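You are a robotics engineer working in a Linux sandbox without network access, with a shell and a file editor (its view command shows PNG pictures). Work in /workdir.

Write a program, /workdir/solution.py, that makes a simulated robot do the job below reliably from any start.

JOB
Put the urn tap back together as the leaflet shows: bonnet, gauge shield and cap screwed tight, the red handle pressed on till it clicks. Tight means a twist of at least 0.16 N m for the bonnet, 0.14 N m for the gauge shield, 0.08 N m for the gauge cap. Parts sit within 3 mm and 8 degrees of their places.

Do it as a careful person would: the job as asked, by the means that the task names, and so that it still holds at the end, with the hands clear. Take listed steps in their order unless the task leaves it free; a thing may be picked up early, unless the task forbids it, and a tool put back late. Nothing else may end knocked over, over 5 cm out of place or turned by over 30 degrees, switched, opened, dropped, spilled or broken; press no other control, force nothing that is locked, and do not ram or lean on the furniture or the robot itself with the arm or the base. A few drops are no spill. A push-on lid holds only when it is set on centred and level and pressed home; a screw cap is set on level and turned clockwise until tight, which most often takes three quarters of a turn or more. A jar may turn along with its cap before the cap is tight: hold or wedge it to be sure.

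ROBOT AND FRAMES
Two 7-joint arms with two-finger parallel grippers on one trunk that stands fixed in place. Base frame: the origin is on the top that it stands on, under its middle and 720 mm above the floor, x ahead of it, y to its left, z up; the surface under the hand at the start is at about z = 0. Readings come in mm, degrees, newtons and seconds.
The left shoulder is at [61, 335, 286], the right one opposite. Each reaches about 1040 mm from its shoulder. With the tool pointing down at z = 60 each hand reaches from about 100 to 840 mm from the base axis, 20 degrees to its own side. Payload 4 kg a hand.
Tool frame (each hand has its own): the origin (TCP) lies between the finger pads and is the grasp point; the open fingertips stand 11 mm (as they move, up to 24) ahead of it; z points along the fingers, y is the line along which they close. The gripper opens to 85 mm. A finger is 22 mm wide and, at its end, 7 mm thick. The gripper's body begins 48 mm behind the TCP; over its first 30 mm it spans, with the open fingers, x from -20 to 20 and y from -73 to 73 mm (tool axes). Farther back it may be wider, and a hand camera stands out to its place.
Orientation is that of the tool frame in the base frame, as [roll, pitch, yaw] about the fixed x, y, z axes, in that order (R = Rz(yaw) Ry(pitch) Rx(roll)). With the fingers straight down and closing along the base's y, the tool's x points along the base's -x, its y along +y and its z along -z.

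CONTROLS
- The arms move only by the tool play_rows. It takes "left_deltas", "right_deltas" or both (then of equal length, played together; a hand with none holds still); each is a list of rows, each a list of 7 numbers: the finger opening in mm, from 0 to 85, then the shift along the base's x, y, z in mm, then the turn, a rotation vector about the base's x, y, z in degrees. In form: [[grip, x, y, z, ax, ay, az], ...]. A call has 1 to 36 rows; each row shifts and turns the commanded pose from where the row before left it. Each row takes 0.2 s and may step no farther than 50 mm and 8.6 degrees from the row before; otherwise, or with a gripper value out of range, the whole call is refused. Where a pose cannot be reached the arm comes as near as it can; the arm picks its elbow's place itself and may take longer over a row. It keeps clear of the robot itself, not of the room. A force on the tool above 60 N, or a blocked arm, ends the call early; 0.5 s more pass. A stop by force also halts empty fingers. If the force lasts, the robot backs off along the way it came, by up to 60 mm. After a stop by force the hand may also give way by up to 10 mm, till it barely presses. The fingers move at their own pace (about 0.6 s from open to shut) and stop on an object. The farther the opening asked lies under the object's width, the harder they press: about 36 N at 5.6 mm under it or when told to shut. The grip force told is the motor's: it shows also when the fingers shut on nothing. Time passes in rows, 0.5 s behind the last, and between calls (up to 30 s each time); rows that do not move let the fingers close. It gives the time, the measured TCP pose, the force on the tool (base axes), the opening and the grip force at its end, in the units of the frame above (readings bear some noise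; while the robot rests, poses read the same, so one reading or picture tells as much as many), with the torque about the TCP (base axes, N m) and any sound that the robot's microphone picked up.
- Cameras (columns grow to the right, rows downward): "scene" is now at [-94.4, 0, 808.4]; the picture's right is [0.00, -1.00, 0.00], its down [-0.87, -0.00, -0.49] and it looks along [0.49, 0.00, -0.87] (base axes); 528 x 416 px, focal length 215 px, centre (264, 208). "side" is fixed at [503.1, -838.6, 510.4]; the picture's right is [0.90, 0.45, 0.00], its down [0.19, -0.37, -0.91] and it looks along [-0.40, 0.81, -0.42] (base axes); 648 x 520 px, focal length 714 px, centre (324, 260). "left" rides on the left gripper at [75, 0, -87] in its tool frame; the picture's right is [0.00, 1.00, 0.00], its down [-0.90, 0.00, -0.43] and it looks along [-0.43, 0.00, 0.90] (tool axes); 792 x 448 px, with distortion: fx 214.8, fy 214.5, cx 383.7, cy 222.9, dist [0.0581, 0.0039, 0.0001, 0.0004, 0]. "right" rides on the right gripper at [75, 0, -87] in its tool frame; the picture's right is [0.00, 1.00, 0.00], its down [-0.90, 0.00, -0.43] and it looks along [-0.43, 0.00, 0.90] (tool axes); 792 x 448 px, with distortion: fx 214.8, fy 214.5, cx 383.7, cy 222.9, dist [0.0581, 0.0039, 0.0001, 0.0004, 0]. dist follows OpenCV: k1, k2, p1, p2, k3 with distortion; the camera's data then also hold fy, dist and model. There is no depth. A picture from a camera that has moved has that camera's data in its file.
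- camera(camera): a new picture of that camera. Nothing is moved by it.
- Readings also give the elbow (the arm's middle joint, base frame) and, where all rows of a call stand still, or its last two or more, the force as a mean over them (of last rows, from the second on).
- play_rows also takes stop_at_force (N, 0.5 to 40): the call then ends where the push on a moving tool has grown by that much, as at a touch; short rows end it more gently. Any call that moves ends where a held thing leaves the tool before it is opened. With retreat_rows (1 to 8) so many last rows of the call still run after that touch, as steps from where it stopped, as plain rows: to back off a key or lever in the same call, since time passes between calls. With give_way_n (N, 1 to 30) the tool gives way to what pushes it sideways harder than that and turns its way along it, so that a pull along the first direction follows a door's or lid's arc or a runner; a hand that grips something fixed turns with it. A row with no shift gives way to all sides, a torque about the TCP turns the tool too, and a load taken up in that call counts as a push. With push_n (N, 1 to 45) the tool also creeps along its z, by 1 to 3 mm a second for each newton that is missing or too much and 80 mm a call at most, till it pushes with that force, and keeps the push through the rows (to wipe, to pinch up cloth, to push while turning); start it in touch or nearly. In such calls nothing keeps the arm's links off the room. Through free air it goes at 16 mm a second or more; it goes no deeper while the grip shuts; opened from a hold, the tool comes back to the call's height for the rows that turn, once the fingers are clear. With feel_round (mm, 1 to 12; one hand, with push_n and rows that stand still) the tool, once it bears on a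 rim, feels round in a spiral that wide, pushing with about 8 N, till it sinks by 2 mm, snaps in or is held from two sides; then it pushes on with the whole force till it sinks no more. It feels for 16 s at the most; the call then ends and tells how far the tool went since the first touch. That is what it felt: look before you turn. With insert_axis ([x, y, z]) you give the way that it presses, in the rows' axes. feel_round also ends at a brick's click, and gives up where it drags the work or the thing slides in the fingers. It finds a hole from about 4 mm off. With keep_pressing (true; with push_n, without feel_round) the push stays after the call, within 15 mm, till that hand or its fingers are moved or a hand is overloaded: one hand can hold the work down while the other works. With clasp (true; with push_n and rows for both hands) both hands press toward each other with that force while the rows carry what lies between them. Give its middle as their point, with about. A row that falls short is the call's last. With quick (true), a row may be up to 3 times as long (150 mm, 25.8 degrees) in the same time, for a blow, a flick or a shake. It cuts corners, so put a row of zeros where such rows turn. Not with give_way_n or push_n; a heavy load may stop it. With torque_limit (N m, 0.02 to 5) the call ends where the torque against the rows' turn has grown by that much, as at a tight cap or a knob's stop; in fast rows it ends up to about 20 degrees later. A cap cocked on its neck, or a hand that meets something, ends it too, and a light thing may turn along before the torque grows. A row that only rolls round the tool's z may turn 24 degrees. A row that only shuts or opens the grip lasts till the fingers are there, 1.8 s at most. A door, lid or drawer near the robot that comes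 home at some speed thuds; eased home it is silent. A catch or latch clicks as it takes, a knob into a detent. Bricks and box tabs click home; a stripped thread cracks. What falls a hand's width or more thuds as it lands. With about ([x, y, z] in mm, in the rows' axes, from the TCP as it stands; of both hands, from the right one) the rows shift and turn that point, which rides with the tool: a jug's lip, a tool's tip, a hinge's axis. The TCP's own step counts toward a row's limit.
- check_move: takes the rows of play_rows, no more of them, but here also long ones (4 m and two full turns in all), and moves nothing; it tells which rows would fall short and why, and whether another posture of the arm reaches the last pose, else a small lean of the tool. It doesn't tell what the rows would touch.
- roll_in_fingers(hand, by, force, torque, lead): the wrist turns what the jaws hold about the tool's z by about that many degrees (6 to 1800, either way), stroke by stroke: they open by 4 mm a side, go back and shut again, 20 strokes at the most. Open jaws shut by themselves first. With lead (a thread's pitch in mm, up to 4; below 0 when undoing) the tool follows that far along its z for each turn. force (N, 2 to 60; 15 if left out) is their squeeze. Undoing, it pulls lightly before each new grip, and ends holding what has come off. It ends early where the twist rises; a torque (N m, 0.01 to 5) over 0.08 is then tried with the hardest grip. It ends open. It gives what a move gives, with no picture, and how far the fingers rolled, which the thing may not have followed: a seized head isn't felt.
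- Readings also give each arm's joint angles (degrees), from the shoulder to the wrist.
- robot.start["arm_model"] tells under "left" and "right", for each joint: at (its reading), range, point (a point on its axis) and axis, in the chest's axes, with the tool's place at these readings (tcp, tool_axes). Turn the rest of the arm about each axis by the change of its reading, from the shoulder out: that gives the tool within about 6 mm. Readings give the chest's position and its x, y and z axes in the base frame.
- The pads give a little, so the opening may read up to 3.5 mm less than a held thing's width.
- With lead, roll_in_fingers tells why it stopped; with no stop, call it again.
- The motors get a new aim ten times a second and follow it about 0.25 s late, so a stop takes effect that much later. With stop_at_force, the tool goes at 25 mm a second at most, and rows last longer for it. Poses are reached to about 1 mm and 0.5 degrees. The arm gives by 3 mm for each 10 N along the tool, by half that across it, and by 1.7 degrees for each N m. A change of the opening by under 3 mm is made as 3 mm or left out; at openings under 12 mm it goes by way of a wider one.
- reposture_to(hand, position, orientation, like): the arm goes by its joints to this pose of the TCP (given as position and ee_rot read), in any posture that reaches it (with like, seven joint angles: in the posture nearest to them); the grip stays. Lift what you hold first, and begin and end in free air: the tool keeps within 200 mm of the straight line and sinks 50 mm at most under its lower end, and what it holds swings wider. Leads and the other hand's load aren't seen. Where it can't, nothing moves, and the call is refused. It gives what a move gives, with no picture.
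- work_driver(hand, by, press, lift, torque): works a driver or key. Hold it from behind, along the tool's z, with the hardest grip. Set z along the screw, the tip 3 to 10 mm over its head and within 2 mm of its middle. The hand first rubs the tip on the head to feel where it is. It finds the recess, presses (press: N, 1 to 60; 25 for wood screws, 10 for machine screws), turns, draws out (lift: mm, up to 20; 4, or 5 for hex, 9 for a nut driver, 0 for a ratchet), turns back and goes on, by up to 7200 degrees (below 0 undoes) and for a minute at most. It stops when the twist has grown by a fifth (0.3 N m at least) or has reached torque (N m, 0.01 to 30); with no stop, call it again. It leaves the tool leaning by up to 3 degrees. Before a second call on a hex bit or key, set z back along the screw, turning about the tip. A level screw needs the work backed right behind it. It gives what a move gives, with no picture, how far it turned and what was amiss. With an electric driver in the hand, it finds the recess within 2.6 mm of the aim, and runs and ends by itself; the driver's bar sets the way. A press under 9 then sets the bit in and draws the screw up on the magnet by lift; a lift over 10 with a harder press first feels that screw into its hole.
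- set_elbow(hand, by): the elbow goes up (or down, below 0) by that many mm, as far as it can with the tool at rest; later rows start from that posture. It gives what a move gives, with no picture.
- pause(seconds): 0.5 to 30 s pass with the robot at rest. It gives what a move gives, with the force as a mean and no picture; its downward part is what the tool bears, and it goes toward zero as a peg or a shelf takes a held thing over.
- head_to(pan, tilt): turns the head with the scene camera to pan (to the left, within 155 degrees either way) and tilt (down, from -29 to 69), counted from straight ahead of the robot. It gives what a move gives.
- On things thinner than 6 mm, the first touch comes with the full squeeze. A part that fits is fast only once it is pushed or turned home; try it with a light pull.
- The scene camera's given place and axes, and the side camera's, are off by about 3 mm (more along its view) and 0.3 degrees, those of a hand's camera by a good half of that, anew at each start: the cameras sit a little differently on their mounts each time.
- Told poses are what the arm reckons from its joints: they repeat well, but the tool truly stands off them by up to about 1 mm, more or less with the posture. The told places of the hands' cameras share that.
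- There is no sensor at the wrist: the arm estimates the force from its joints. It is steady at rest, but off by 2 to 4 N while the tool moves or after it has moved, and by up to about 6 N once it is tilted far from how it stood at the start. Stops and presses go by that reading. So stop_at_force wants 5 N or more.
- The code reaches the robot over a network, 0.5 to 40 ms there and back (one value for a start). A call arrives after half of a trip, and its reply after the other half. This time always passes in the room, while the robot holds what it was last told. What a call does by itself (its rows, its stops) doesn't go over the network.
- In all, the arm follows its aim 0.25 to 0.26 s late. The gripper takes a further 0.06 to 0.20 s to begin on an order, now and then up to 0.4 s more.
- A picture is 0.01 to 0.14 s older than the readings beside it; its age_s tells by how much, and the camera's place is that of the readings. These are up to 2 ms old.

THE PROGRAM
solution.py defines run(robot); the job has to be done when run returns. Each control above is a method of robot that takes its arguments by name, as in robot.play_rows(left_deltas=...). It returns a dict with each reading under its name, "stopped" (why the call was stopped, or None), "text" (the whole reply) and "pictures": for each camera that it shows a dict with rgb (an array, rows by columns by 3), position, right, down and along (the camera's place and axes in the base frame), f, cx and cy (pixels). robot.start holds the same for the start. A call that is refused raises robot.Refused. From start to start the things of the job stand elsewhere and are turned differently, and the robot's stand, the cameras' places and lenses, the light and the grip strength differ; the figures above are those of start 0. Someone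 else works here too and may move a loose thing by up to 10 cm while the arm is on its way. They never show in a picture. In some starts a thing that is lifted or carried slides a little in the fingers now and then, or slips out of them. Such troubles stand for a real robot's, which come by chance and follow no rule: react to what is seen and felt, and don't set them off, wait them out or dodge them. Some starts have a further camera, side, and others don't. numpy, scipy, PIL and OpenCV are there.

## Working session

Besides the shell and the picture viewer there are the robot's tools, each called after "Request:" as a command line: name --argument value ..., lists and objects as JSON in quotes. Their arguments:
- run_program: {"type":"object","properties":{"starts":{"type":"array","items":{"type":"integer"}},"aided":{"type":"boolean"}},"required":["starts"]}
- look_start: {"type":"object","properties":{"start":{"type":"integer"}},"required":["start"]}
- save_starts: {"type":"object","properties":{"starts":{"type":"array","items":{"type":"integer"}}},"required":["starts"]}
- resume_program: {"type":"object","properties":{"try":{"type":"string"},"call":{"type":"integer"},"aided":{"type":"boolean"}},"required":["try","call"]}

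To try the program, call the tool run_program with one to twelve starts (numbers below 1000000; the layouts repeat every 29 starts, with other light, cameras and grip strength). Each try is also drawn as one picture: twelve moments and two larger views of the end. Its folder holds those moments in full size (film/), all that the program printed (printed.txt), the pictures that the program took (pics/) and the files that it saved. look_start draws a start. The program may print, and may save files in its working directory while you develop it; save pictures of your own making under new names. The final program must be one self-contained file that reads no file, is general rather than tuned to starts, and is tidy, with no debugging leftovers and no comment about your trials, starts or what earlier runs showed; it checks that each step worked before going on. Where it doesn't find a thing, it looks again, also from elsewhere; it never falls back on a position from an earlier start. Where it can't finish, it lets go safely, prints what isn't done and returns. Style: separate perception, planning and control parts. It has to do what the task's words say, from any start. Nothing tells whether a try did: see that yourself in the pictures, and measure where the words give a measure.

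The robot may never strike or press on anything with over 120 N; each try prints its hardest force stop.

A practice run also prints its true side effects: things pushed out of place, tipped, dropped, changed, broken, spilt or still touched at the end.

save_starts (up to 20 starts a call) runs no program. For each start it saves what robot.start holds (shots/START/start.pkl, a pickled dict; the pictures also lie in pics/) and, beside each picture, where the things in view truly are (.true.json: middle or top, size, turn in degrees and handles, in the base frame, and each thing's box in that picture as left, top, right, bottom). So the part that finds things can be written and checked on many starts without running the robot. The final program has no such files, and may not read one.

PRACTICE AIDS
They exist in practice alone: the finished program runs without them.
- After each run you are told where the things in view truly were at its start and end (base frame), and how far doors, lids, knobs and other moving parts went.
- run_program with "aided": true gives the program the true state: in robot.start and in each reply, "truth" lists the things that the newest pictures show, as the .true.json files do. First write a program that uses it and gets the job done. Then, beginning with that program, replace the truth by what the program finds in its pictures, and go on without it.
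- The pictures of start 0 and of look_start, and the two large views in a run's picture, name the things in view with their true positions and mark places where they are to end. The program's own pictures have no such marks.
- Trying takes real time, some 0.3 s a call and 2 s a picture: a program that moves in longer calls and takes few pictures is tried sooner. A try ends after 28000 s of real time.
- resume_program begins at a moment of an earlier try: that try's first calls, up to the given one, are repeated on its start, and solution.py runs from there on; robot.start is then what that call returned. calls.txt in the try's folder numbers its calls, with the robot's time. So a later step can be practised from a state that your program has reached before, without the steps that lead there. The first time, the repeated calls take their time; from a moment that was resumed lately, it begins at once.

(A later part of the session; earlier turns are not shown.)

Request:
run_program --starts '[5,7,8,9,10,11]' --aided true

```text
start 5: the program ran to its end; ended at 1349 s after 846 calls; force stops 0; side effects: tap spring on the floor; picture: runs/050_start5/film.png
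truly, at the start (base frame, mm): seat cup middle [87.0, 5.0, 11.0], turned 155.0 degrees; valve stem middle [292.0, 305.0, 26.0], turned 44.0 degrees; valve spring middle [132.0, -141.0, 8.0], turned -18.0 degrees; gauge seal middle [140.0, 55.0, 4.0], turned -134.0 degrees; sight tube middle [255.0, 156.0, 54.0], turned -99.0 degrees; bonnet middle [153.0, 155.0, 21.0], turned 139.0 degrees; tap handle middle [83.0, 202.0, 9.0], turned -11.0 degrees; gauge shield middle [196.0, 281.0, 14.0], turned -45.0 degrees; gauge cap middle [338.0, -247.0, 8.0], turned 19.0 degrees; leaflet middle [453.0, 11.0, 133.0], turned -91.0 degrees; draining block middle [259.0, 181.0, 9.0], turned -99.0 degrees; spacer bush middle [335.0, -332.0, 8.0], turned -91.0 degrees; wash jet middle [267.0, -339.0, 17.0], turned -91.0 degrees; wash jet middle [267.0, -383.0, 17.0], turned -91.0 degrees; wash jet middle [222.0, -339.0, 17.0], turned -91.0 degrees; thrust washer middle [335.0, -397.0, 3.0], turned -91.0 degrees
truly, at the end (base frame, mm): seat cup middle [230.0, 60.0, 69.0], turned -77.0 degrees; valve stem middle [230.0, 60.0, 92.0], turned 29.0 degrees; valve spring middle [141.0, 656.0, -712.0], turned -86.0 degrees; gauge seal middle [447.0, 313.0, 4.0], turned 96.0 degrees; sight tube middle [404.0, 306.0, 7.0], turned -61.0 degrees; bonnet middle [291.0, 246.0, 21.0], turned 57.0 degrees; tap handle middle [83.0, 202.0, 9.0], turned -11.0 degrees; gauge shield middle [196.0, 281.0, 14.0], turned -45.0 degrees; gauge cap middle [301.0, -306.0, 8.0], turned 53.0 degrees; leaflet middle [505.0, -639.0, 133.0], turned -91.0 degrees; wash arm middle [280.0, -636.0, 13.0], turned -91.0 degrees; rinse arm middle [352.0, -637.0, 10.0], turned -91.0 degrees; folded blue t-shirt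 middle [160.0, 613.0, 31.0], turned -89.0 degrees; folded blue t-shirt middle [161.0, 604.0, 10.0], turned -92.0 degrees; clean-out stopper middle [260.0, -933.0, 17.0], turned -91.0 degrees; nozzle block middle [215.0, -911.0, 8.0], turned -91.0 degrees
setup done 234 bonnet 0 cap 0 cup 180 handle 99 seal 0 stem 0 shield 93 spring 69 tube 0
valve spring: no hand can get at it
valve spring: no hand can get at it
valve spring: no hand can get at it
valve spring: no hand can get at it
valve spring: no hand can get at it
valve spring: no hand can get at it
valve spring: no hand can get at it
valve spring: no hand can get at it
valve spring: no hand can get at it
valve spring: no hand can get at it
valve spring: no hand can get at it
valve spring: no hand can get at it
valve spring: no hand can get at it
valve spring: no hand can get at it
Not done: valve spring, bonnet, tap handle, gauge seal, sight tube, gauge shield, gauge cap
calls 846 t 1349.0 cpu 282

start 7: the program ran to its end; ended at 1134 s after 676 calls; force stops 0; side effects: none; picture: runs/050_start7/film.png
truly, at the start (base frame, mm): seat cup middle [141.0, -188.0, 11.0], turned -163.0 degrees; valve stem middle [104.0, -127.0, 26.0], turned 105.0 degrees; valve spring middle [305.0, -290.0, 8.0], turned 43.0 degrees; gauge seal middle [266.0, -320.0, 4.0], turned -133.0 degrees; sight tube middle [291.0, 144.0, 54.0], turned -64.0 degrees; bonnet middle [356.0, 200.0, 21.0], turned 63.0 degrees; tap handle middle [184.0, 133.0, 9.0], turned 179.0 degrees; gauge shield middle [33.0, 173.0, 14.0], turned 110.0 degrees; gauge cap middle [128.0, -266.0, 8.0], turned -104.0 degrees; leaflet middle [454.0, -76.0, 133.0], turned -91.0 degrees; spacer bush middle [336.0, -403.0, 8.0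], turned -91.0 degrees; wash jet middle [268.0, -410.0, 17.0], turned -91.0 degrees; wash jet middle [267.0, -454.0, 17.0], turned -91.0 degrees; thrust washer middle [335.0, -468.0, 3.0], turned -91.0 degrees; wash jet middle [223.0, -409.0, 17.0], turned -91.0 degrees; wash jet middle [222.0, -453.0, 17.0], turned -91.0 degrees
truly, at the end (base frame, mm): seat cup middle [346.0, -196.0, 14.0], turned -45.0 degrees; valve stem middle [100.0, -130.0, 7.0], turned -71.0 degrees; valve spring middle [305.0, -290.0, 8.0], turned 43.0 degrees; gauge seal middle [266.0, -320.0, 4.0], turned -133.0 degrees; sight tube middle [354.0, 187.0, 7.0], turned -60.0 degrees; bonnet middle [381.0, 341.0, 21.0], turned -73.0 degrees; tap handle middle [184.0, 133.0, 9.0], turned 179.0 degrees; gauge shield middle [33.0, 173.0, 14.0], turned 110.0 degrees; gauge cap middle [206.0, -186.0, 8.0], turned -102.0 degrees; leaflet middle [506.0, -710.0, 133.0], turned -91.0 degrees; wash arm middle [280.0, -707.0, 13.0], turned -91.0 degrees; rinse arm middle [352.0, -708.0, 10.0], turned -91.0 degrees; folded blue t-shirt middle [160.0, 542.0, 31.0], turned -89.0 degrees; folded blue t-shirt middle [161.0, 534.0, 10.0], turned -92.0 degrees; wash jet middle [267.0, -454.0, 17.0], turned -91.0 degrees; thrust washer middle [335.0, -468.0, 3.0], turned -91.0 degrees
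setup done 254 bonnet 90 cap 180 cup 114 handle 99 seal 0 stem 97 shield 93 spring 0 tube 90
seat cup: no hand can get at it
seat cup: no hand can get at it
seat cup: no hand can get at it
seat cup: no hand can get at it
seat cup: no hand can get at it
seat cup: no hand can get at it
seat cup: no hand can get at it
seat cup: no hand can get at it
seat cup: no hand can get at it
seat cup: no hand can get at it
seat cup: no hand can get at it
seat cup: no hand can get at it
seat cup: no hand can get at it
seat cup: no hand can get at it
Not done: seat cup, valve stem, valve spring, bonnet, tap handle, gauge seal, sight tube, gauge shield, gauge cap
calls 676 t 1133.6 cpu 282

start 8: the program ran to its end; ended at 2032 s after 1210 calls; force stops 0; side effects: none; picture: runs/050_start8/film.png
truly, at the start (base frame, mm): seat cup middle [362.0, -236.0, 11.0], turned 43.0 degrees; valve stem middle [83.0, 130.0, 26.0], turned 34.0 degrees; valve spring middle [175.0, 0.0, 8.0], turned 9.0 degrees; gauge seal middle [258.0, -68.0, 4.0], turned 37.0 degrees; sight tube middle [290.0, 200.0, 54.0], turned -111.0 degrees; bonnet middle [152.0, 246.0, 21.0], turned 136.0 degrees; tap handle middle [121.0, 83.0, 9.0], turned -94.0 degrees; gauge shield middle [265.0, 358.0, 14.0], turned -165.0 degrees; gauge cap middle [267.0, -149.0, 8.0], turned -145.0 degrees; leaflet middle [489.0, 47.0, 133.0], turned -91.0 degrees; draining block middle [299.0, 224.0, 9.0], turned -111.0 degrees; wash jet middle [303.0, -304.0, 17.0], turned -91.0 degrees; wash jet middle [258.0, -303.0, 17.0], turned -91.0 degrees; spacer bush middle [371.0, -297.0, 8.0], turned -91.0 degrees; wash jet middle [213.0, -303.0, 17.0], turned -91.0 degrees; wash jet middle [302.0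, -348.0, 17.0], turned -91.0 degrees
truly, at the end (base frame, mm): seat cup middle [265.0, 95.0, 69.0], turned 107.0 degrees; valve stem middle [265.0, 95.0, 92.0], turned -59.0 degrees; valve spring middle [266.0, 96.0, 92.0], turned -115.0 degrees; gauge seal middle [265.0, 27.0, 70.0], turned 95.0 degrees; sight tube middle [265.0, 27.0, 124.0], turned -128.0 degrees; bonnet middle [266.0, 95.0, 85.0], turned 163.0 degrees; tap handle middle [265.0, 95.0, 132.0], turned 90.0 degrees; gauge shield middle [265.0, 27.0, 130.0], turned 143.0 degrees; gauge cap middle [265.0, 27.0, 180.0], turned -7.0 degrees; folded blue t-shirt middle [195.0, 648.0, 31.0], turned -89.0 degrees; wash arm middle [315.0, -601.0, 13.0], turned -91.0 degrees; folded blue t-shirt middle [196.0, 640.0, 10.0], turned -92.0 degrees; rinse arm middle [387.0, -602.0, 10.0], turned -91.0 degrees; leaflet middle [541.0, -604.0, 133.0], turned -91.0 degrees; nozzle block middle [251.0, -875.0, 8.0], turned -91.0 degrees; clean-out stopper middle [296.0, -898.0, 17.0], turned -91.0 degrees
setup stem no hand can get at it
setup done 165 bonnet 90 cap 180 cup 90 handle 99 seal 0 stem 97 shield 93 spring 90 tube 0
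valve stem: there is no place to put it down
valve spring: it does not go in
valve spring: it does not go in
valve spring: a pose is out of reach
valve spring: it could not be got into a good grip
calls 1210 t 2032.2 cpu 206

start 9: the program ran to its end; ended at 2040 s after 1109 calls; force stops 0; side effects: none; picture: runs/050_start9/film.png
truly, at the start (base frame, mm): seat cup middle [36.0, -74.0, 11.0], turned -20.0 degrees; valve stem middle [345.0, 351.0, 26.0], turned -81.0 degrees; valve spring middle [124.0, -24.0, 8.0], turned -24.0 degrees; gauge seal middle [154.0, -164.0, 4.0], turned 172.0 degrees; sight tube middle [236.0, 254.0, 54.0], turned -101.0 degrees; bonnet middle [68.0, 83.0, 21.0], turned 2.0 degrees; tap handle middle [252.0, 424.0, 9.0], turned 62.0 degrees; gauge shield middle [136.0, 202.0, 14.0], turned 81.0 degrees; gauge cap middle [72.0, -200.0, 8.0], turned -164.0 degrees; leaflet middle [453.0, 82.0, 133.0], turned -91.0 degrees; draining block middle [240.0, 278.0, 9.0], turned -101.0 degrees; spacer bush middle [335.0, -261.0, 8.0], turned -91.0 degrees; wash jet middle [267.0, -269.0, 17.0], turned -91.0 degrees; wash jet middle [222.0, -268.0, 17.0], turned -91.0 degrees; folded blue t-shirt middle [160.0, 684.0, 31.0], turned -89.0 degrees; folded blue t-shirt middle [161.0, 675.0, 10.0], turned -92.0 degrees
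truly, at the end (base frame, mm): seat cup middle [229.0, 129.0, 69.0], turned 35.0 degrees; valve stem middle [230.0, 129.0, 92.0], turned 167.0 degrees; valve spring middle [231.0, 129.0, 92.0], turned 1.0 degrees; gauge seal middle [229.0, 63.0, 70.0], turned -125.0 degrees; sight tube middle [230.0, 62.0, 124.0], turned 28.0 degrees; bonnet middle [230.0, 130.0, 85.0], turned 76.0 degrees; tap handle middle [230.0, 129.0, 132.0], turned 89.0 degrees; gauge shield middle [229.0, 62.0, 130.0], turned 54.0 degrees; gauge cap middle [229.0, 62.0, 180.0], turned 149.0 degrees; folded blue t-shirt middle [160.0, 684.0, 31.0], turned -89.0 degrees; leaflet middle [505.0, -569.0, 133.0], turned -91.0 degrees; wash arm middle [280.0, -566.0, 13.0], turned -91.0 degrees; rinse arm middle [352.0, -567.0, 10.0], turned -91.0 degrees; folded blue t-shirt middle [161.0, 675.0, 10.0], turned -92.0 degrees; clean-out stopper middle [260.0, -863.0, 17.0], turned -91.0 degrees; nozzle block middle [215.0, -840.0, 8.0], turned -91.0 degrees
setup done 300 bonnet 0 cap 0 cup 90 handle 99 seal 0 stem 97 shield 93 spring 90 tube 90
valve spring: stopped in row 6 (right hand): the arm was blocked; the commanded pose is now the measured one
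gauge seal: the fingers did not close on it
sight tube: a pose is out of reach
calls 1109 t 2040.3 cpu 174

start 10: the program ran to its end; ended at 4973 s after 2676 calls; force stops 1, the hardest at 93 N; side effects: arm washer was pushed out of place; arm washer was dropped, not set down; picture: runs/050_start10/film.png
truly, at the start (base frame, mm): seat cup middle [135.0, -162.0, 11.0], turned -109.0 degrees; valve stem middle [216.0, 188.0, 7.0], turned 56.0 degrees; valve spring middle [327.0, -353.0, 8.0], turned 127.0 degrees; gauge seal middle [240.0, -297.0, 4.0], turned -110.0 degrees; sight tube middle [285.0, 128.0, 54.0], turned -88.0 degrees; bonnet middle [134.0, 136.0, 21.0], turned 118.0 degrees; tap handle middle [33.0, 154.0, 9.0], turned -143.0 degrees; gauge shield middle [121.0, 21.0, 14.0], turned 133.0 degrees; gauge cap middle [198.0, -183.0, 8.0], turned 4.0 degrees; leaflet middle [453.0, -72.0, 133.0], turned -90.0 degrees; spacer bush middle [336.0, -403.0, 8.0], turned -91.0 degrees; thrust washer middle [335.0, -468.0, 3.0], turned -91.0 degrees; wash jet middle [267.0, -454.0, 17.0], turned -91.0 degrees; wash jet middle [268.0, -410.0, 17.0], turned -91.0 degrees; leaflet middle [506.0, -710.0, 133.0], turned -91.0 degrees; wash jet middle [222.0, -453.0, 17.0], turned -91.0 degrees
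truly, at the end (base frame, mm): seat cup middle [231.0, -11.0, 69.0], turned -16.0 degrees; valve stem middle [230.0, -12.0, 92.0], turned -70.0 degrees; valve spring middle [230.0, -13.0, 92.0], turned -72.0 degrees; gauge seal middle [230.0, -79.0, 70.0], turned -45.0 degrees; sight tube middle [229.0, -80.0, 124.0], turned 88.0 degrees; bonnet middle [230.0, -11.0, 85.0], turned -134.0 degrees; tap handle middle [228.0, -13.0, 132.0], turned 125.0 degrees; gauge shield middle [229.0, -79.0, 130.0], turned 32.0 degrees; gauge cap middle [151.0, -150.0, 8.0], turned 4.0 degrees; leaflet middle [506.0, -710.0, 133.0], turned -91.0 degrees; wash arm middle [280.0, -707.0, 13.0], turned -91.0 degrees; rinse arm middle [352.0, -708.0, 10.0], turned -91.0 degrees; folded blue t-shirt middle [160.0, 542.0, 31.0], turned -89.0 degrees; folded blue t-shirt middle [161.0, 534.0, 10.0], turned -92.0 degrees; wash jet middle [267.0, -454.0, 17.0], turned -91.0 degrees; wash jet middle [222.0, -453.0, 17.0], turned -91.0 degrees
setup cap it could not be got into a good grip
setup done 308 bonnet 90 cap 0 cup 90 handle 99 seal 0 stem 97 shield 93 spring 0 tube 90
valve stem: it has slipped out of the fingers
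tap handle: it has slipped out of the fingers
sight tube: stopped in row 7 (left hand): the force on the tool passed its limit at 93 N (the readings are from after the stop); the commanded pose is now the measured one
sight tube: the hand is held back on its way
sight tube: it does not go in
gauge cap: no hand can get at it
gauge cap: it does not get tight
gauge cap: it could not be got into a good grip
gauge cap: it could not be got into a good grip
gauge cap: it could not be got into a good grip
gauge cap: it could not be got into a good grip
gauge cap: it could not be got into a good grip
gauge cap: it could not be got into a good grip
gauge cap: it could not be got into a good grip
gauge cap: it could not be got into a good grip
gauge cap: it could not be got into a good grip
gauge cap: it could not be got into a good grip
gauge cap: it does not get tight
gauge cap: no hand can get at it
Not done: gauge cap
calls 2676 t 4973.0 cpu 547

start 11: the program ran to its end; ended at 1883 s after 1050 calls; force stops 0; side effects: none; picture: runs/050_start11/film.png
truly, at the start (base frame, mm): seat cup middle [97.0, 53.0, 11.0], turned -41.0 degrees; valve stem middle [61.0, 158.0, 26.0], turned -12.0 degrees; valve spring middle [91.0, -112.0, 8.0], turned 96.0 degrees; gauge seal middle [283.0, -262.0, 4.0], turned -175.0 degrees; sight tube middle [263.0, 167.0, 54.0], turned -103.0 degrees; bonnet middle [166.0, 139.0, 21.0], turned -40.0 degrees; tap handle middle [340.0, 274.0, 9.0], turned 117.0 degrees; gauge shield middle [194.0, 323.0, 14.0], turned -137.0 degrees; gauge cap middle [254.0, -174.0, 8.0], turned -128.0 degrees; leaflet middle [446.0, 1.0, 133.0], turned -93.0 degrees; spacer bush middle [336.0, -332.0, 8.0], turned -91.0 degrees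; wash jet middle [267.0, -339.0, 17.0], turned -91.0 degrees; wash jet middle [222.0, -339.0, 17.0], turned -91.0 degrees; thrust washer middle [335.0, -397.0, 3.0], turned -91.0 degrees; wash jet middle [267.0, -383.0, 17.0], turned -91.0 degrees; draining block middle [269.0, 191.0, 9.0], turned -103.0 degrees
truly, at the end (base frame, mm): seat cup middle [229.0, 60.0, 69.0], turned 143.0 degrees; valve stem middle [230.0, 60.0, 92.0], turned -51.0 degrees; valve spring middle [231.0, 60.0, 92.0], turned 132.0 degrees; gauge seal middle [229.0, -8.0, 70.0], turned -129.0 degrees; sight tube middle [230.0, -8.0, 124.0], turned -11.0 degrees; bonnet middle [230.0, 59.0, 85.0], turned -118.0 degrees; tap handle middle [230.0, 60.0, 132.0], turned 89.0 degrees; gauge shield middle [229.0, -9.0, 130.0], turned -43.0 degrees; gauge cap middle [229.0, -9.0, 180.0], turned 63.0 degrees; leaflet middle [506.0, -639.0, 133.0], turned -91.0 degrees; wash arm middle [280.0, -636.0, 13.0], turned -91.0 degrees; rinse arm middle [352.0, -637.0, 10.0], turned -91.0 degrees; folded blue t-shirt middle [160.0, 613.0, 31.0], turned -89.0 degrees; folded blue t-shirt middle [161.0, 604.0, 10.0], turned -92.0 degrees; clean-out stopper middle [260.0, -933.0, 17.0], turned -91.0 degrees; nozzle block middle [216.0, -911.0, 8.0], turned -91.0 degrees
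setup done 187 bonnet 90 cap 180 cup 180 handle 99 seal 0 stem 97 shield 93 spring 0 tube 90
calls 1050 t 1883.5 cpu 155
```

```bash
cd /workdir && ls && wc -l src/*.py && cat mk.sh tr.sh && ls runs 2>/dev/null | tail -3
```

```text
dev.py
e1.py
e10.py
e11.py
e12.py
e2.py
e3.py
e4.py
e5.py
e6.py
e7.py
e8.py
e9.py
eB.py
ed.py
explib.py
fix1.py
fix2.py
fix3.py
fix4.py
fix5.py
fix6.py
fix7.py
fix8.py
gripcal.pkl
jab.py
jab2.py
jab3.py
k.py
mc.py
mk.sh
mkexp.py
mkres.py
o1.txt
o2.txt
pics
pre1.py
pre2.py
pre3.py
pre4.py
rec.py
runs
sheet.py
shots
show.py
sol_dev_034.py
solution.py
src
src_bak_037
src_bak_043
src_bak_049
start0
surv.py
t1.py
t10.py
t11.py
t12.py
t13.py
t14.py
t15.py
t16.py
t17.py
t18.py
t19.py
t2.py
t20.py
t21.py
t22.py
t3.py
t30.py
t31.py
t32.py
t33.py
t4.py
t40.py
t41.py
t42.py
t43.py
t44.py
t45.py
t46.py
t47.py
t48.py
t49.py
t5.py
t50.py
t51.py
t6.py
t60.py
t61.py
t62.py
t63.py
t64.py
t65.py
t66.py
t67.py
t68.py
t7.py
t70.py
t71.py
t72.py
t73.py
t74.py
t75.py
t76.py
t77.py
t78.py
t79.py
t8.py
t80.py
t9.py
t90.py
t91.py
t92.py
t93.py
t94.py
t95.py
t96.py
t97.py
tab.py
tab2.py
tapfit.pkl
tr.sh
v
wrap.py
x1.py
x2.py
   119 src/a_geometry.py
   153 src/b_shapes.py
   182 src/c_models.py
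   106 src/d_view.py
    97 src/e_fit.py
    89 src/f_colour.py
   329 src/g_find.py
   127 src/h_kin.py
   265 src/i_plan.py
   217 src/m_arm.py
   342 src/p_job.py
  2026 total
cat src/*.py dev.py > k.py
cat src/*.py wrap.py > solution.py
#!/bin/sh
# tr.sh run start : events only
f=$(ls -d runs/$(printf %03d ${1#0})_start${2:-*})/trace.txt
grep -E "TROUBLE|SIGHT|MATCH|>>|REFUSED|check_move|roll|stopped|thud|snap|push_n|SURVEY" $f | cut -c1-${3:-190}
050_start7
050_start8
050_start9
```

```bash
cd /workdir && cat src/p_job.py
```

```text
# ======================================================================================
# The job
# ======================================================================================

TRIES_A_STEP, MOVES_A_FETCH, AIMS_A_GRIP, PLANS_A_CHOICE, ROUTES_A_PLAN = 14, 7, 3, 60, 2
ABOVE_THE_TAP = 205.0
NUDGES = ((0, 0), (0, 0), (0.8, 0), (0, 0), (-0.8, 0), (0, 0.8), (0, 0), (0, -0.8))  # of the aim, along the tool's x and y


class Assembler:
    """Carries out the leaflet's steps, with one arm at work and the other parked."""

    def __init__(self, robot):
        self.arms = Body(robot).arms
        self.scene = Scene([arm.model.foot for arm in self.arms.values()])
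        self.planner = Planner(self.scene, {hand: arm.model for hand, arm in self.arms.items()})
        self.arm = None  # the one that is not parked
        self.spots = {name: [] for name in PARTS}  # where each part has been put down

    # ---- getting about

    def routes(self, arm, goal):
        return self.planner.routes(arm.hand, arm.aim, arm.twist, goal, hand_points(arm.opening, arm.load),
                                   lowest=0 if arm.load else ABOVE_THE_TAP + 25)

    @staticmethod
    def follow(arm, legs):
        for leg, shift in zip(legs, (CAREFUL, FAST, CAREFUL)):
            if max(arm.aim.gap(leg[-1])) > 0.5:
                arm.move(*leg, shift=shift, rest=int(leg is legs[-1] or max(leg[-1].gap(legs[-1][-1])) < 0.5))

    def park(self, arm):
        """Take an arm out of the way, high and to its own side."""
        goal = arm.model.station(*PARK)
        climbs = self.planner.climbs(arm.hand, arm.aim, max(arm.aim.p[2], goal.p[2] + 40))
        ways = chain(islice(self.routes(arm, goal), 0, 15, 2) if self.scene.clutter is not None else (),
                     ([up, arm.model.arc(up[-1], goal, arm.twist), [goal]] for up in climbs))
        if legs := next((legs for legs in ways if arm.reaches(sum(legs, []))), None):
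            self.follow(arm, legs)
        else:
            arm.play(arm.steps(climbs[0], CAREFUL))
            if not arm.reposture(goal.at_height(climbs[0][-1].p[2])):
                raise Trouble("the arm finds no way to its side")
        if abs(arm.joints - arm.usual_posture(arm.aim)).max() > 30:
            arm.reposture(arm.aim)
        self.arm = None

    def begin(self, plans):
        """Go to the first pose of the first plan that an arm can carry out, and return that plan, or None."""
        if self.arm:
            self.arm.raise_elbow()
        for plan in islice(plans, PLANS_A_CHOICE):
            arm = self.arms[plan.hand]
            if self.arm not in (None, arm):
                self.park(self.arm)
            if not arm.load and abs(arm.opening - plan.opening) > 3:
                arm.set_opening(plan.opening)
            routes = (legs for legs in islice(self.routes(arm, plan.poses[0]), 3 * ROUTES_A_PLAN)
                      if self.planner.arm_stays_clear(arm.hand, arm.joints, [arm.aim, *sum(legs, []), *plan.poses[1:]]))
            for legs in islice(routes, ROUTES_A_PLAN):
                if arm.reaches(sum(legs, []) + plan.poses[1:]):
                    self.arm = arm
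                    self.follow(arm, legs)
                    return plan
        return None

    # ---- looking

    def survey(self, name):
        """Look over the whole table, from further places too if the part or the tap is not seen."""
        if self.arm:
            self.park(self.arm)
        views = []
        for stations in SURVEYS:
            for arm in self.arms.values():
                self.arm = arm
                arm.set_opening(85)
                for station in stations:
                    way = arm.model.arc(arm.aim, arm.model.station(*station), arm.twist)
                    if arm.reaches(way):
                        arm.move(*way, shift=FAST, rest=1)
                        views.append(arm.picture())
                self.park(arm)
            self.scene.survey(views)
            if name in self.scene.loose:
                return
        raise Trouble("it is not to be seen" if self.scene.tap else "the tap is not to be seen")

    def loaded_picture(self):
        """Take a picture, make sure in it that the held part has not slid, and return what else it shows."""
        arm, view = self.arm, self.arm.picture()
        if self.scene.sight_load(arm.load, view, arm.pose, arm.opening):
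            raise Trouble("it has slid in the fingers")
        return view.cover(arm.load.kind.shape.placed(arm.pose @ arm.load.pose))

    # ---- handling parts

    def grasp(self, name, part, grip):
        """Go slowly to the grip, close the fingers on a part that has this pose, and return the load."""
        arm, kind, opening = self.arm, PARTS[name], self.arm.opening
        if not arm.creep(grip.p - arm.aim.p) and arm.pose.gap(grip)[0] > 2.5:
            raise Trouble("the fingers met something on their way to it")
        arm.close_on(kind)
        self.scene.loose.pop(name, None)
        if not (arm.holds and kind.width - 5 < arm.opening < opening - 5):
            raise Trouble("the fingers did not close on it")
        held = arm.pose.inverse() @ part
        held = held.turned(swing(held.axis, held.axis * [1, 0, 1]))
        self.scene.handled[name] = Load(name, Pose(held.p * [1, 0, 1], held.R), part.apply(kind.middle))
        return self.scene.handled[name]

    def take(self, name, plan, views):
        """Add two looks to the views of a part and take it as planned; tells whether it was where the plan has it."""
        arm = self.arm
        part = self.scene.loose[name] = plan.part
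        for poses in ([], plan.poses[1:3]):
            if poses:
                arm.move(*(part @ plan.part.inverse() @ pose for pose in poses), rest=1)
            views.append(arm.picture())
            self.scene.sight(name, views)
            part = self.scene.loose.get(name)
            if not part or part.gap(plan.part)[0] > 4 or angle_between(part.axis, plan.part.axis) > 5:
                return False
        near, grip, lifted, out = (part @ plan.part.inverse() @ pose for pose in plan.poses[2:])
        arm.move(near)
        arm.load = self.grasp(name, part, grip)
        arm.move(lifted, shift=2 * SLOW)
        arm.move(out, rest=1)
        return True

    def take_back(self, step, inserters):
        """Take a part that is not right in the tap, and lift it out."""
        part = self.scene.loose.pop(step.part)
        plan = self.begin(self.planner.extractions(step, part, inserters))
        if not plan:
            raise Trouble("no hand can get at it")
        arm = self.arm
        arm.move(*plan.poses[1:3])
        load = self.grasp(step.part, part, plan.poses[3])
        if step.torque:
            arm.roll(-1500, torque=1)
            arm.close_on(load.kind)
        arm.load = load
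        arm.move(arm.aim.shifted(10 * Z), shift=SLOW)
        self.rise(step)

    def set_down(self, inserters):
        """Put the held part on a free spot, upright if the grip allows."""
        arm, load = self.arm, self.arm.load
        self.scene.sight_load(load, arm.picture(), arm.pose, arm.opening)
        plan = self.begin(self.planner.set_downs(arm.hand, arm.aim, load, arm.opening, inserters, self.spots[load.name]))
        if not plan:
            raise Trouble("there is no place to put it down")
        self.spots[load.name].append(plan.part.apply(load.kind.middle))
        planned = load.pose
        self.scene.sight_load(load, arm.picture(), arm.pose, arm.opening)
        down = plan.poses[1] @ planned @ load.pose.inverse()
        down = down.shifted(max(1 - down.apply(hand_points(arm.opening))[:, 2].min(), 0) * Z)
        arm.move(down.shifted(20 * Z))
        arm.creep(-20.3 * Z)
        arm.let_go(plan.opening)
        self.scene.loose[load.name] = plan.part
        arm.move(arm.aim.backed(STAND_OFF + 10), shift=3 * SLOW)

    def fetch(self, step, inserters):
        """Get a part into a hand that reaches the tap, upright and held from straight above."""
        if step.part in self.scene.loose and self.scene.loose[step.part].p[2] > 50:
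            self.take_back(step, inserters)
            self.set_down(inserters)
        views = []
        for _ in range(MOVES_A_FETCH):
            if step.part not in self.scene.loose:
                views.clear()
                self.survey(step.part)
            plan = self.begin(self.planner.fetches(step.part, inserters))
            if not plan:
                del self.scene.loose[step.part]
                raise Trouble("no hand can get at it")
            if self.take(step.part, plan, views):
                if plan.direct:
                    return
                views.clear()
                self.set_down(inserters)
        if step.part in self.scene.loose:
            self.scene.rule_out(step.part, self.scene.loose.pop(step.part))
        raise Trouble("it could not be got into a good grip")

    def lower(self, step, plan, nudge):
        """Sight the held part's place and lower the part until it rests there; tells whether it went in."""
        arm = self.arm
        views = [self.loaded_picture()]
        arm.move(*plan.poses[1:3], rest=1)
        views.append(self.loaded_picture())
        meets, rests = self.scene.sight_target(step, views)
        meets, underside = meets + arm.aim.R @ [*nudge, 0], arm.load.pose.p

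        def height():
            return arm.pose.apply(underside)[2]

        def sink(by, shift=SLOW):
            goal = height() + by[2]
            if arm.creep(by, shift) or height() < rests[2] + 1.2:
                return True
            if step.torque:
                arm.feel_in()
                arm.creep(min(goal - height(), 0) * Z, shift)
            return height() < goal + 1.2

        arm.move(arm.aim.shifted((meets - arm.pose.apply(underside)) * LEVEL))
        lowest = rests[2] - 2 * bool(step.torque)
        entered = arm.line_up(meets + 2.5 * Z, underside) and sink(max(lowest - height(), -6.5) * Z, GENTLE)
        if entered and step.centred:
            entered = sink(rests + (step.centred - step.rests) * Z - arm.pose.apply(underside))
        if entered and height() > rests[2] + 1.2:
            sink((lowest - height()) * Z)
        self.scene.sight_load(arm.load, arm.picture(), arm.pose, arm.opening)
        return max(height(), arm.pose.apply(arm.load.pose.p)[2]) < rests[2] + step.play

    def insert(self, step, nudges):
        """Bring the held part into its place, with a slightly different aim after each miss."""
        arm = self.arm
        for nudge in islice(nudges, AIMS_A_GRIP):
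            plan = self.begin(self.planner.insertions(step, arm.hand, arm.load))
            if not plan:
                raise Trouble("the hand does not reach its place")
            if self.lower(step, plan, nudge):
                return
            arm.move(arm.aim.at_height(plan.poses[2].p[2]), shift=2 * SLOW)
        raise Trouble("it does not go in")

    def screw_tight(self, step):
        """Screw the part down till the twist is reached, and again to be sure that it no longer gives."""
        arm = self.arm
        for _ in range(6):
            tight, turned = arm.roll(400, step.torque)
            if tight and turned < 20:
                return
        raise Trouble("it does not get tight")

    def rise(self, step):
        """Draw the hand straight up, till it and its load are clear of the tap and of the part that was put in."""
        arm, kind = self.arm, PARTS[step.part]
        top = self.scene.tap.p[2] + max(step.clears, (step.home + kind.height) * (not arm.load))
        lowest = arm.aim.apply(hand_points(arm.opening, arm.load))[:, 2].min()
        arm.move(arm.aim.shifted(max(top + 15 - lowest, 0) * Z), shift=3 * SLOW)

    def inspect(self, step):
        """Look at a part's place, from another side too if need be; tells whether the part sits there."""
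        plans = self.planner.inspections(step)
        if arm := self.arm:
            plans.sort(key=lambda plan: (plan.hand != arm.hand, sum(arm.aim.gap(plan.poses[0]))))
        for first in (0, len(plans) // 3 + 1):
            if plan := self.begin(plans[first:]):
                views = [self.arm.picture()]
                self.arm.move(*plan.poses[1:], rest=1)
                if self.scene.sight_fitted(step, views + [self.arm.picture()]):
                    return True
        return False

    def inserters(self, step):
        """The hands that reach a part's place."""
        return [hand for hand in HANDS if self.planner.insertions(step, hand)] or list(HANDS)

    def assemble(self, step, nudges):
        """One try at one step of the leaflet."""
        if not self.scene.tap:
            self.survey(step.part)
        self.fetch(step, self.inserters(step))
        self.insert(step, nudges)
        if step.torque:
            self.screw_tight(step)
        else:
            self.arm.let_go(self.arm.opening + 10)
        self.rise(step)
        if step.clicks and not self.arm.press_till_click():
            raise Trouble("it does not click")
        if not self.inspect(step):
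            raise Trouble("it does not sit in its place")

    def get_clear(self, step):
        """After trouble, take the hand away from what it was at, and put down what it still holds."""
        arm = self.arm
        if not arm or not self.scene.tap:
            return
        if not arm.load:
            arm.set_opening(max(arm.opening, PARTS[step.part].width + 12))
        if level_distance(arm.aim.p, self.scene.tap.apply(step.x * X)) < 25:
            self.rise(step)
        elif arm.aim.p[2] < 100:
            arm.move(arm.aim.backed(STAND_OFF))
        if arm.load:
            self.set_down(self.inserters(step))

    def recover(self, step):
        """After trouble, get clear and look for a lost part in the tap; tells whether the step is done all the same."""
        self.get_clear(step)
        load = step.part not in self.scene.loose and self.scene.handled.get(step.part)
        if not (load and level_distance(load.last_place, self.scene.tap.apply(step.x * X)) < 90 and self.inspect(step)):
            return False
        if step.torque or step.clicks:  # nothing shows that it is fast, so it is put on anew
            self.scene.loose[step.part] = self.scene.fitted.pop(step.part)
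        return step.part in self.scene.fitted

    def carry_out(self, step):
        """Try a step until it is done; tells whether it is."""
        nudges = cycle(NUDGES)
        for tries in range(TRIES_A_STEP):
            try:
                if not (tries and self.recover(step)):
                    self.assemble(step, nudges)
                return True
            except Trouble as trouble:
                print(f"{PARTS[step.part].label}: {trouble}")
        return False

    def withdraw(self, step):
        """Leave the hand empty and out of the way."""
        with suppress(Trouble):
            self.get_clear(step)
        with suppress(Trouble):
            if self.arm and self.arm.load:
                self.arm.creep(-self.arm.aim.p[2] * Z)
                self.arm.let_go(self.arm.opening + 12)
            if self.arm:
                self.park(self.arm)

    def run(self):
        for arm in self.arms.values():
            with suppress(Trouble):
                self.park(arm)
        left = list(STEPS)
        while left and self.carry_out(left[0]):
            del left[0]
        self.withdraw(left[0] if left else STEPS[-1])
        if left:
            print("Not done:", ", ".join(PARTS[step.part].label for step in left))


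def run(robot):
    Assembler(robot).run()
```

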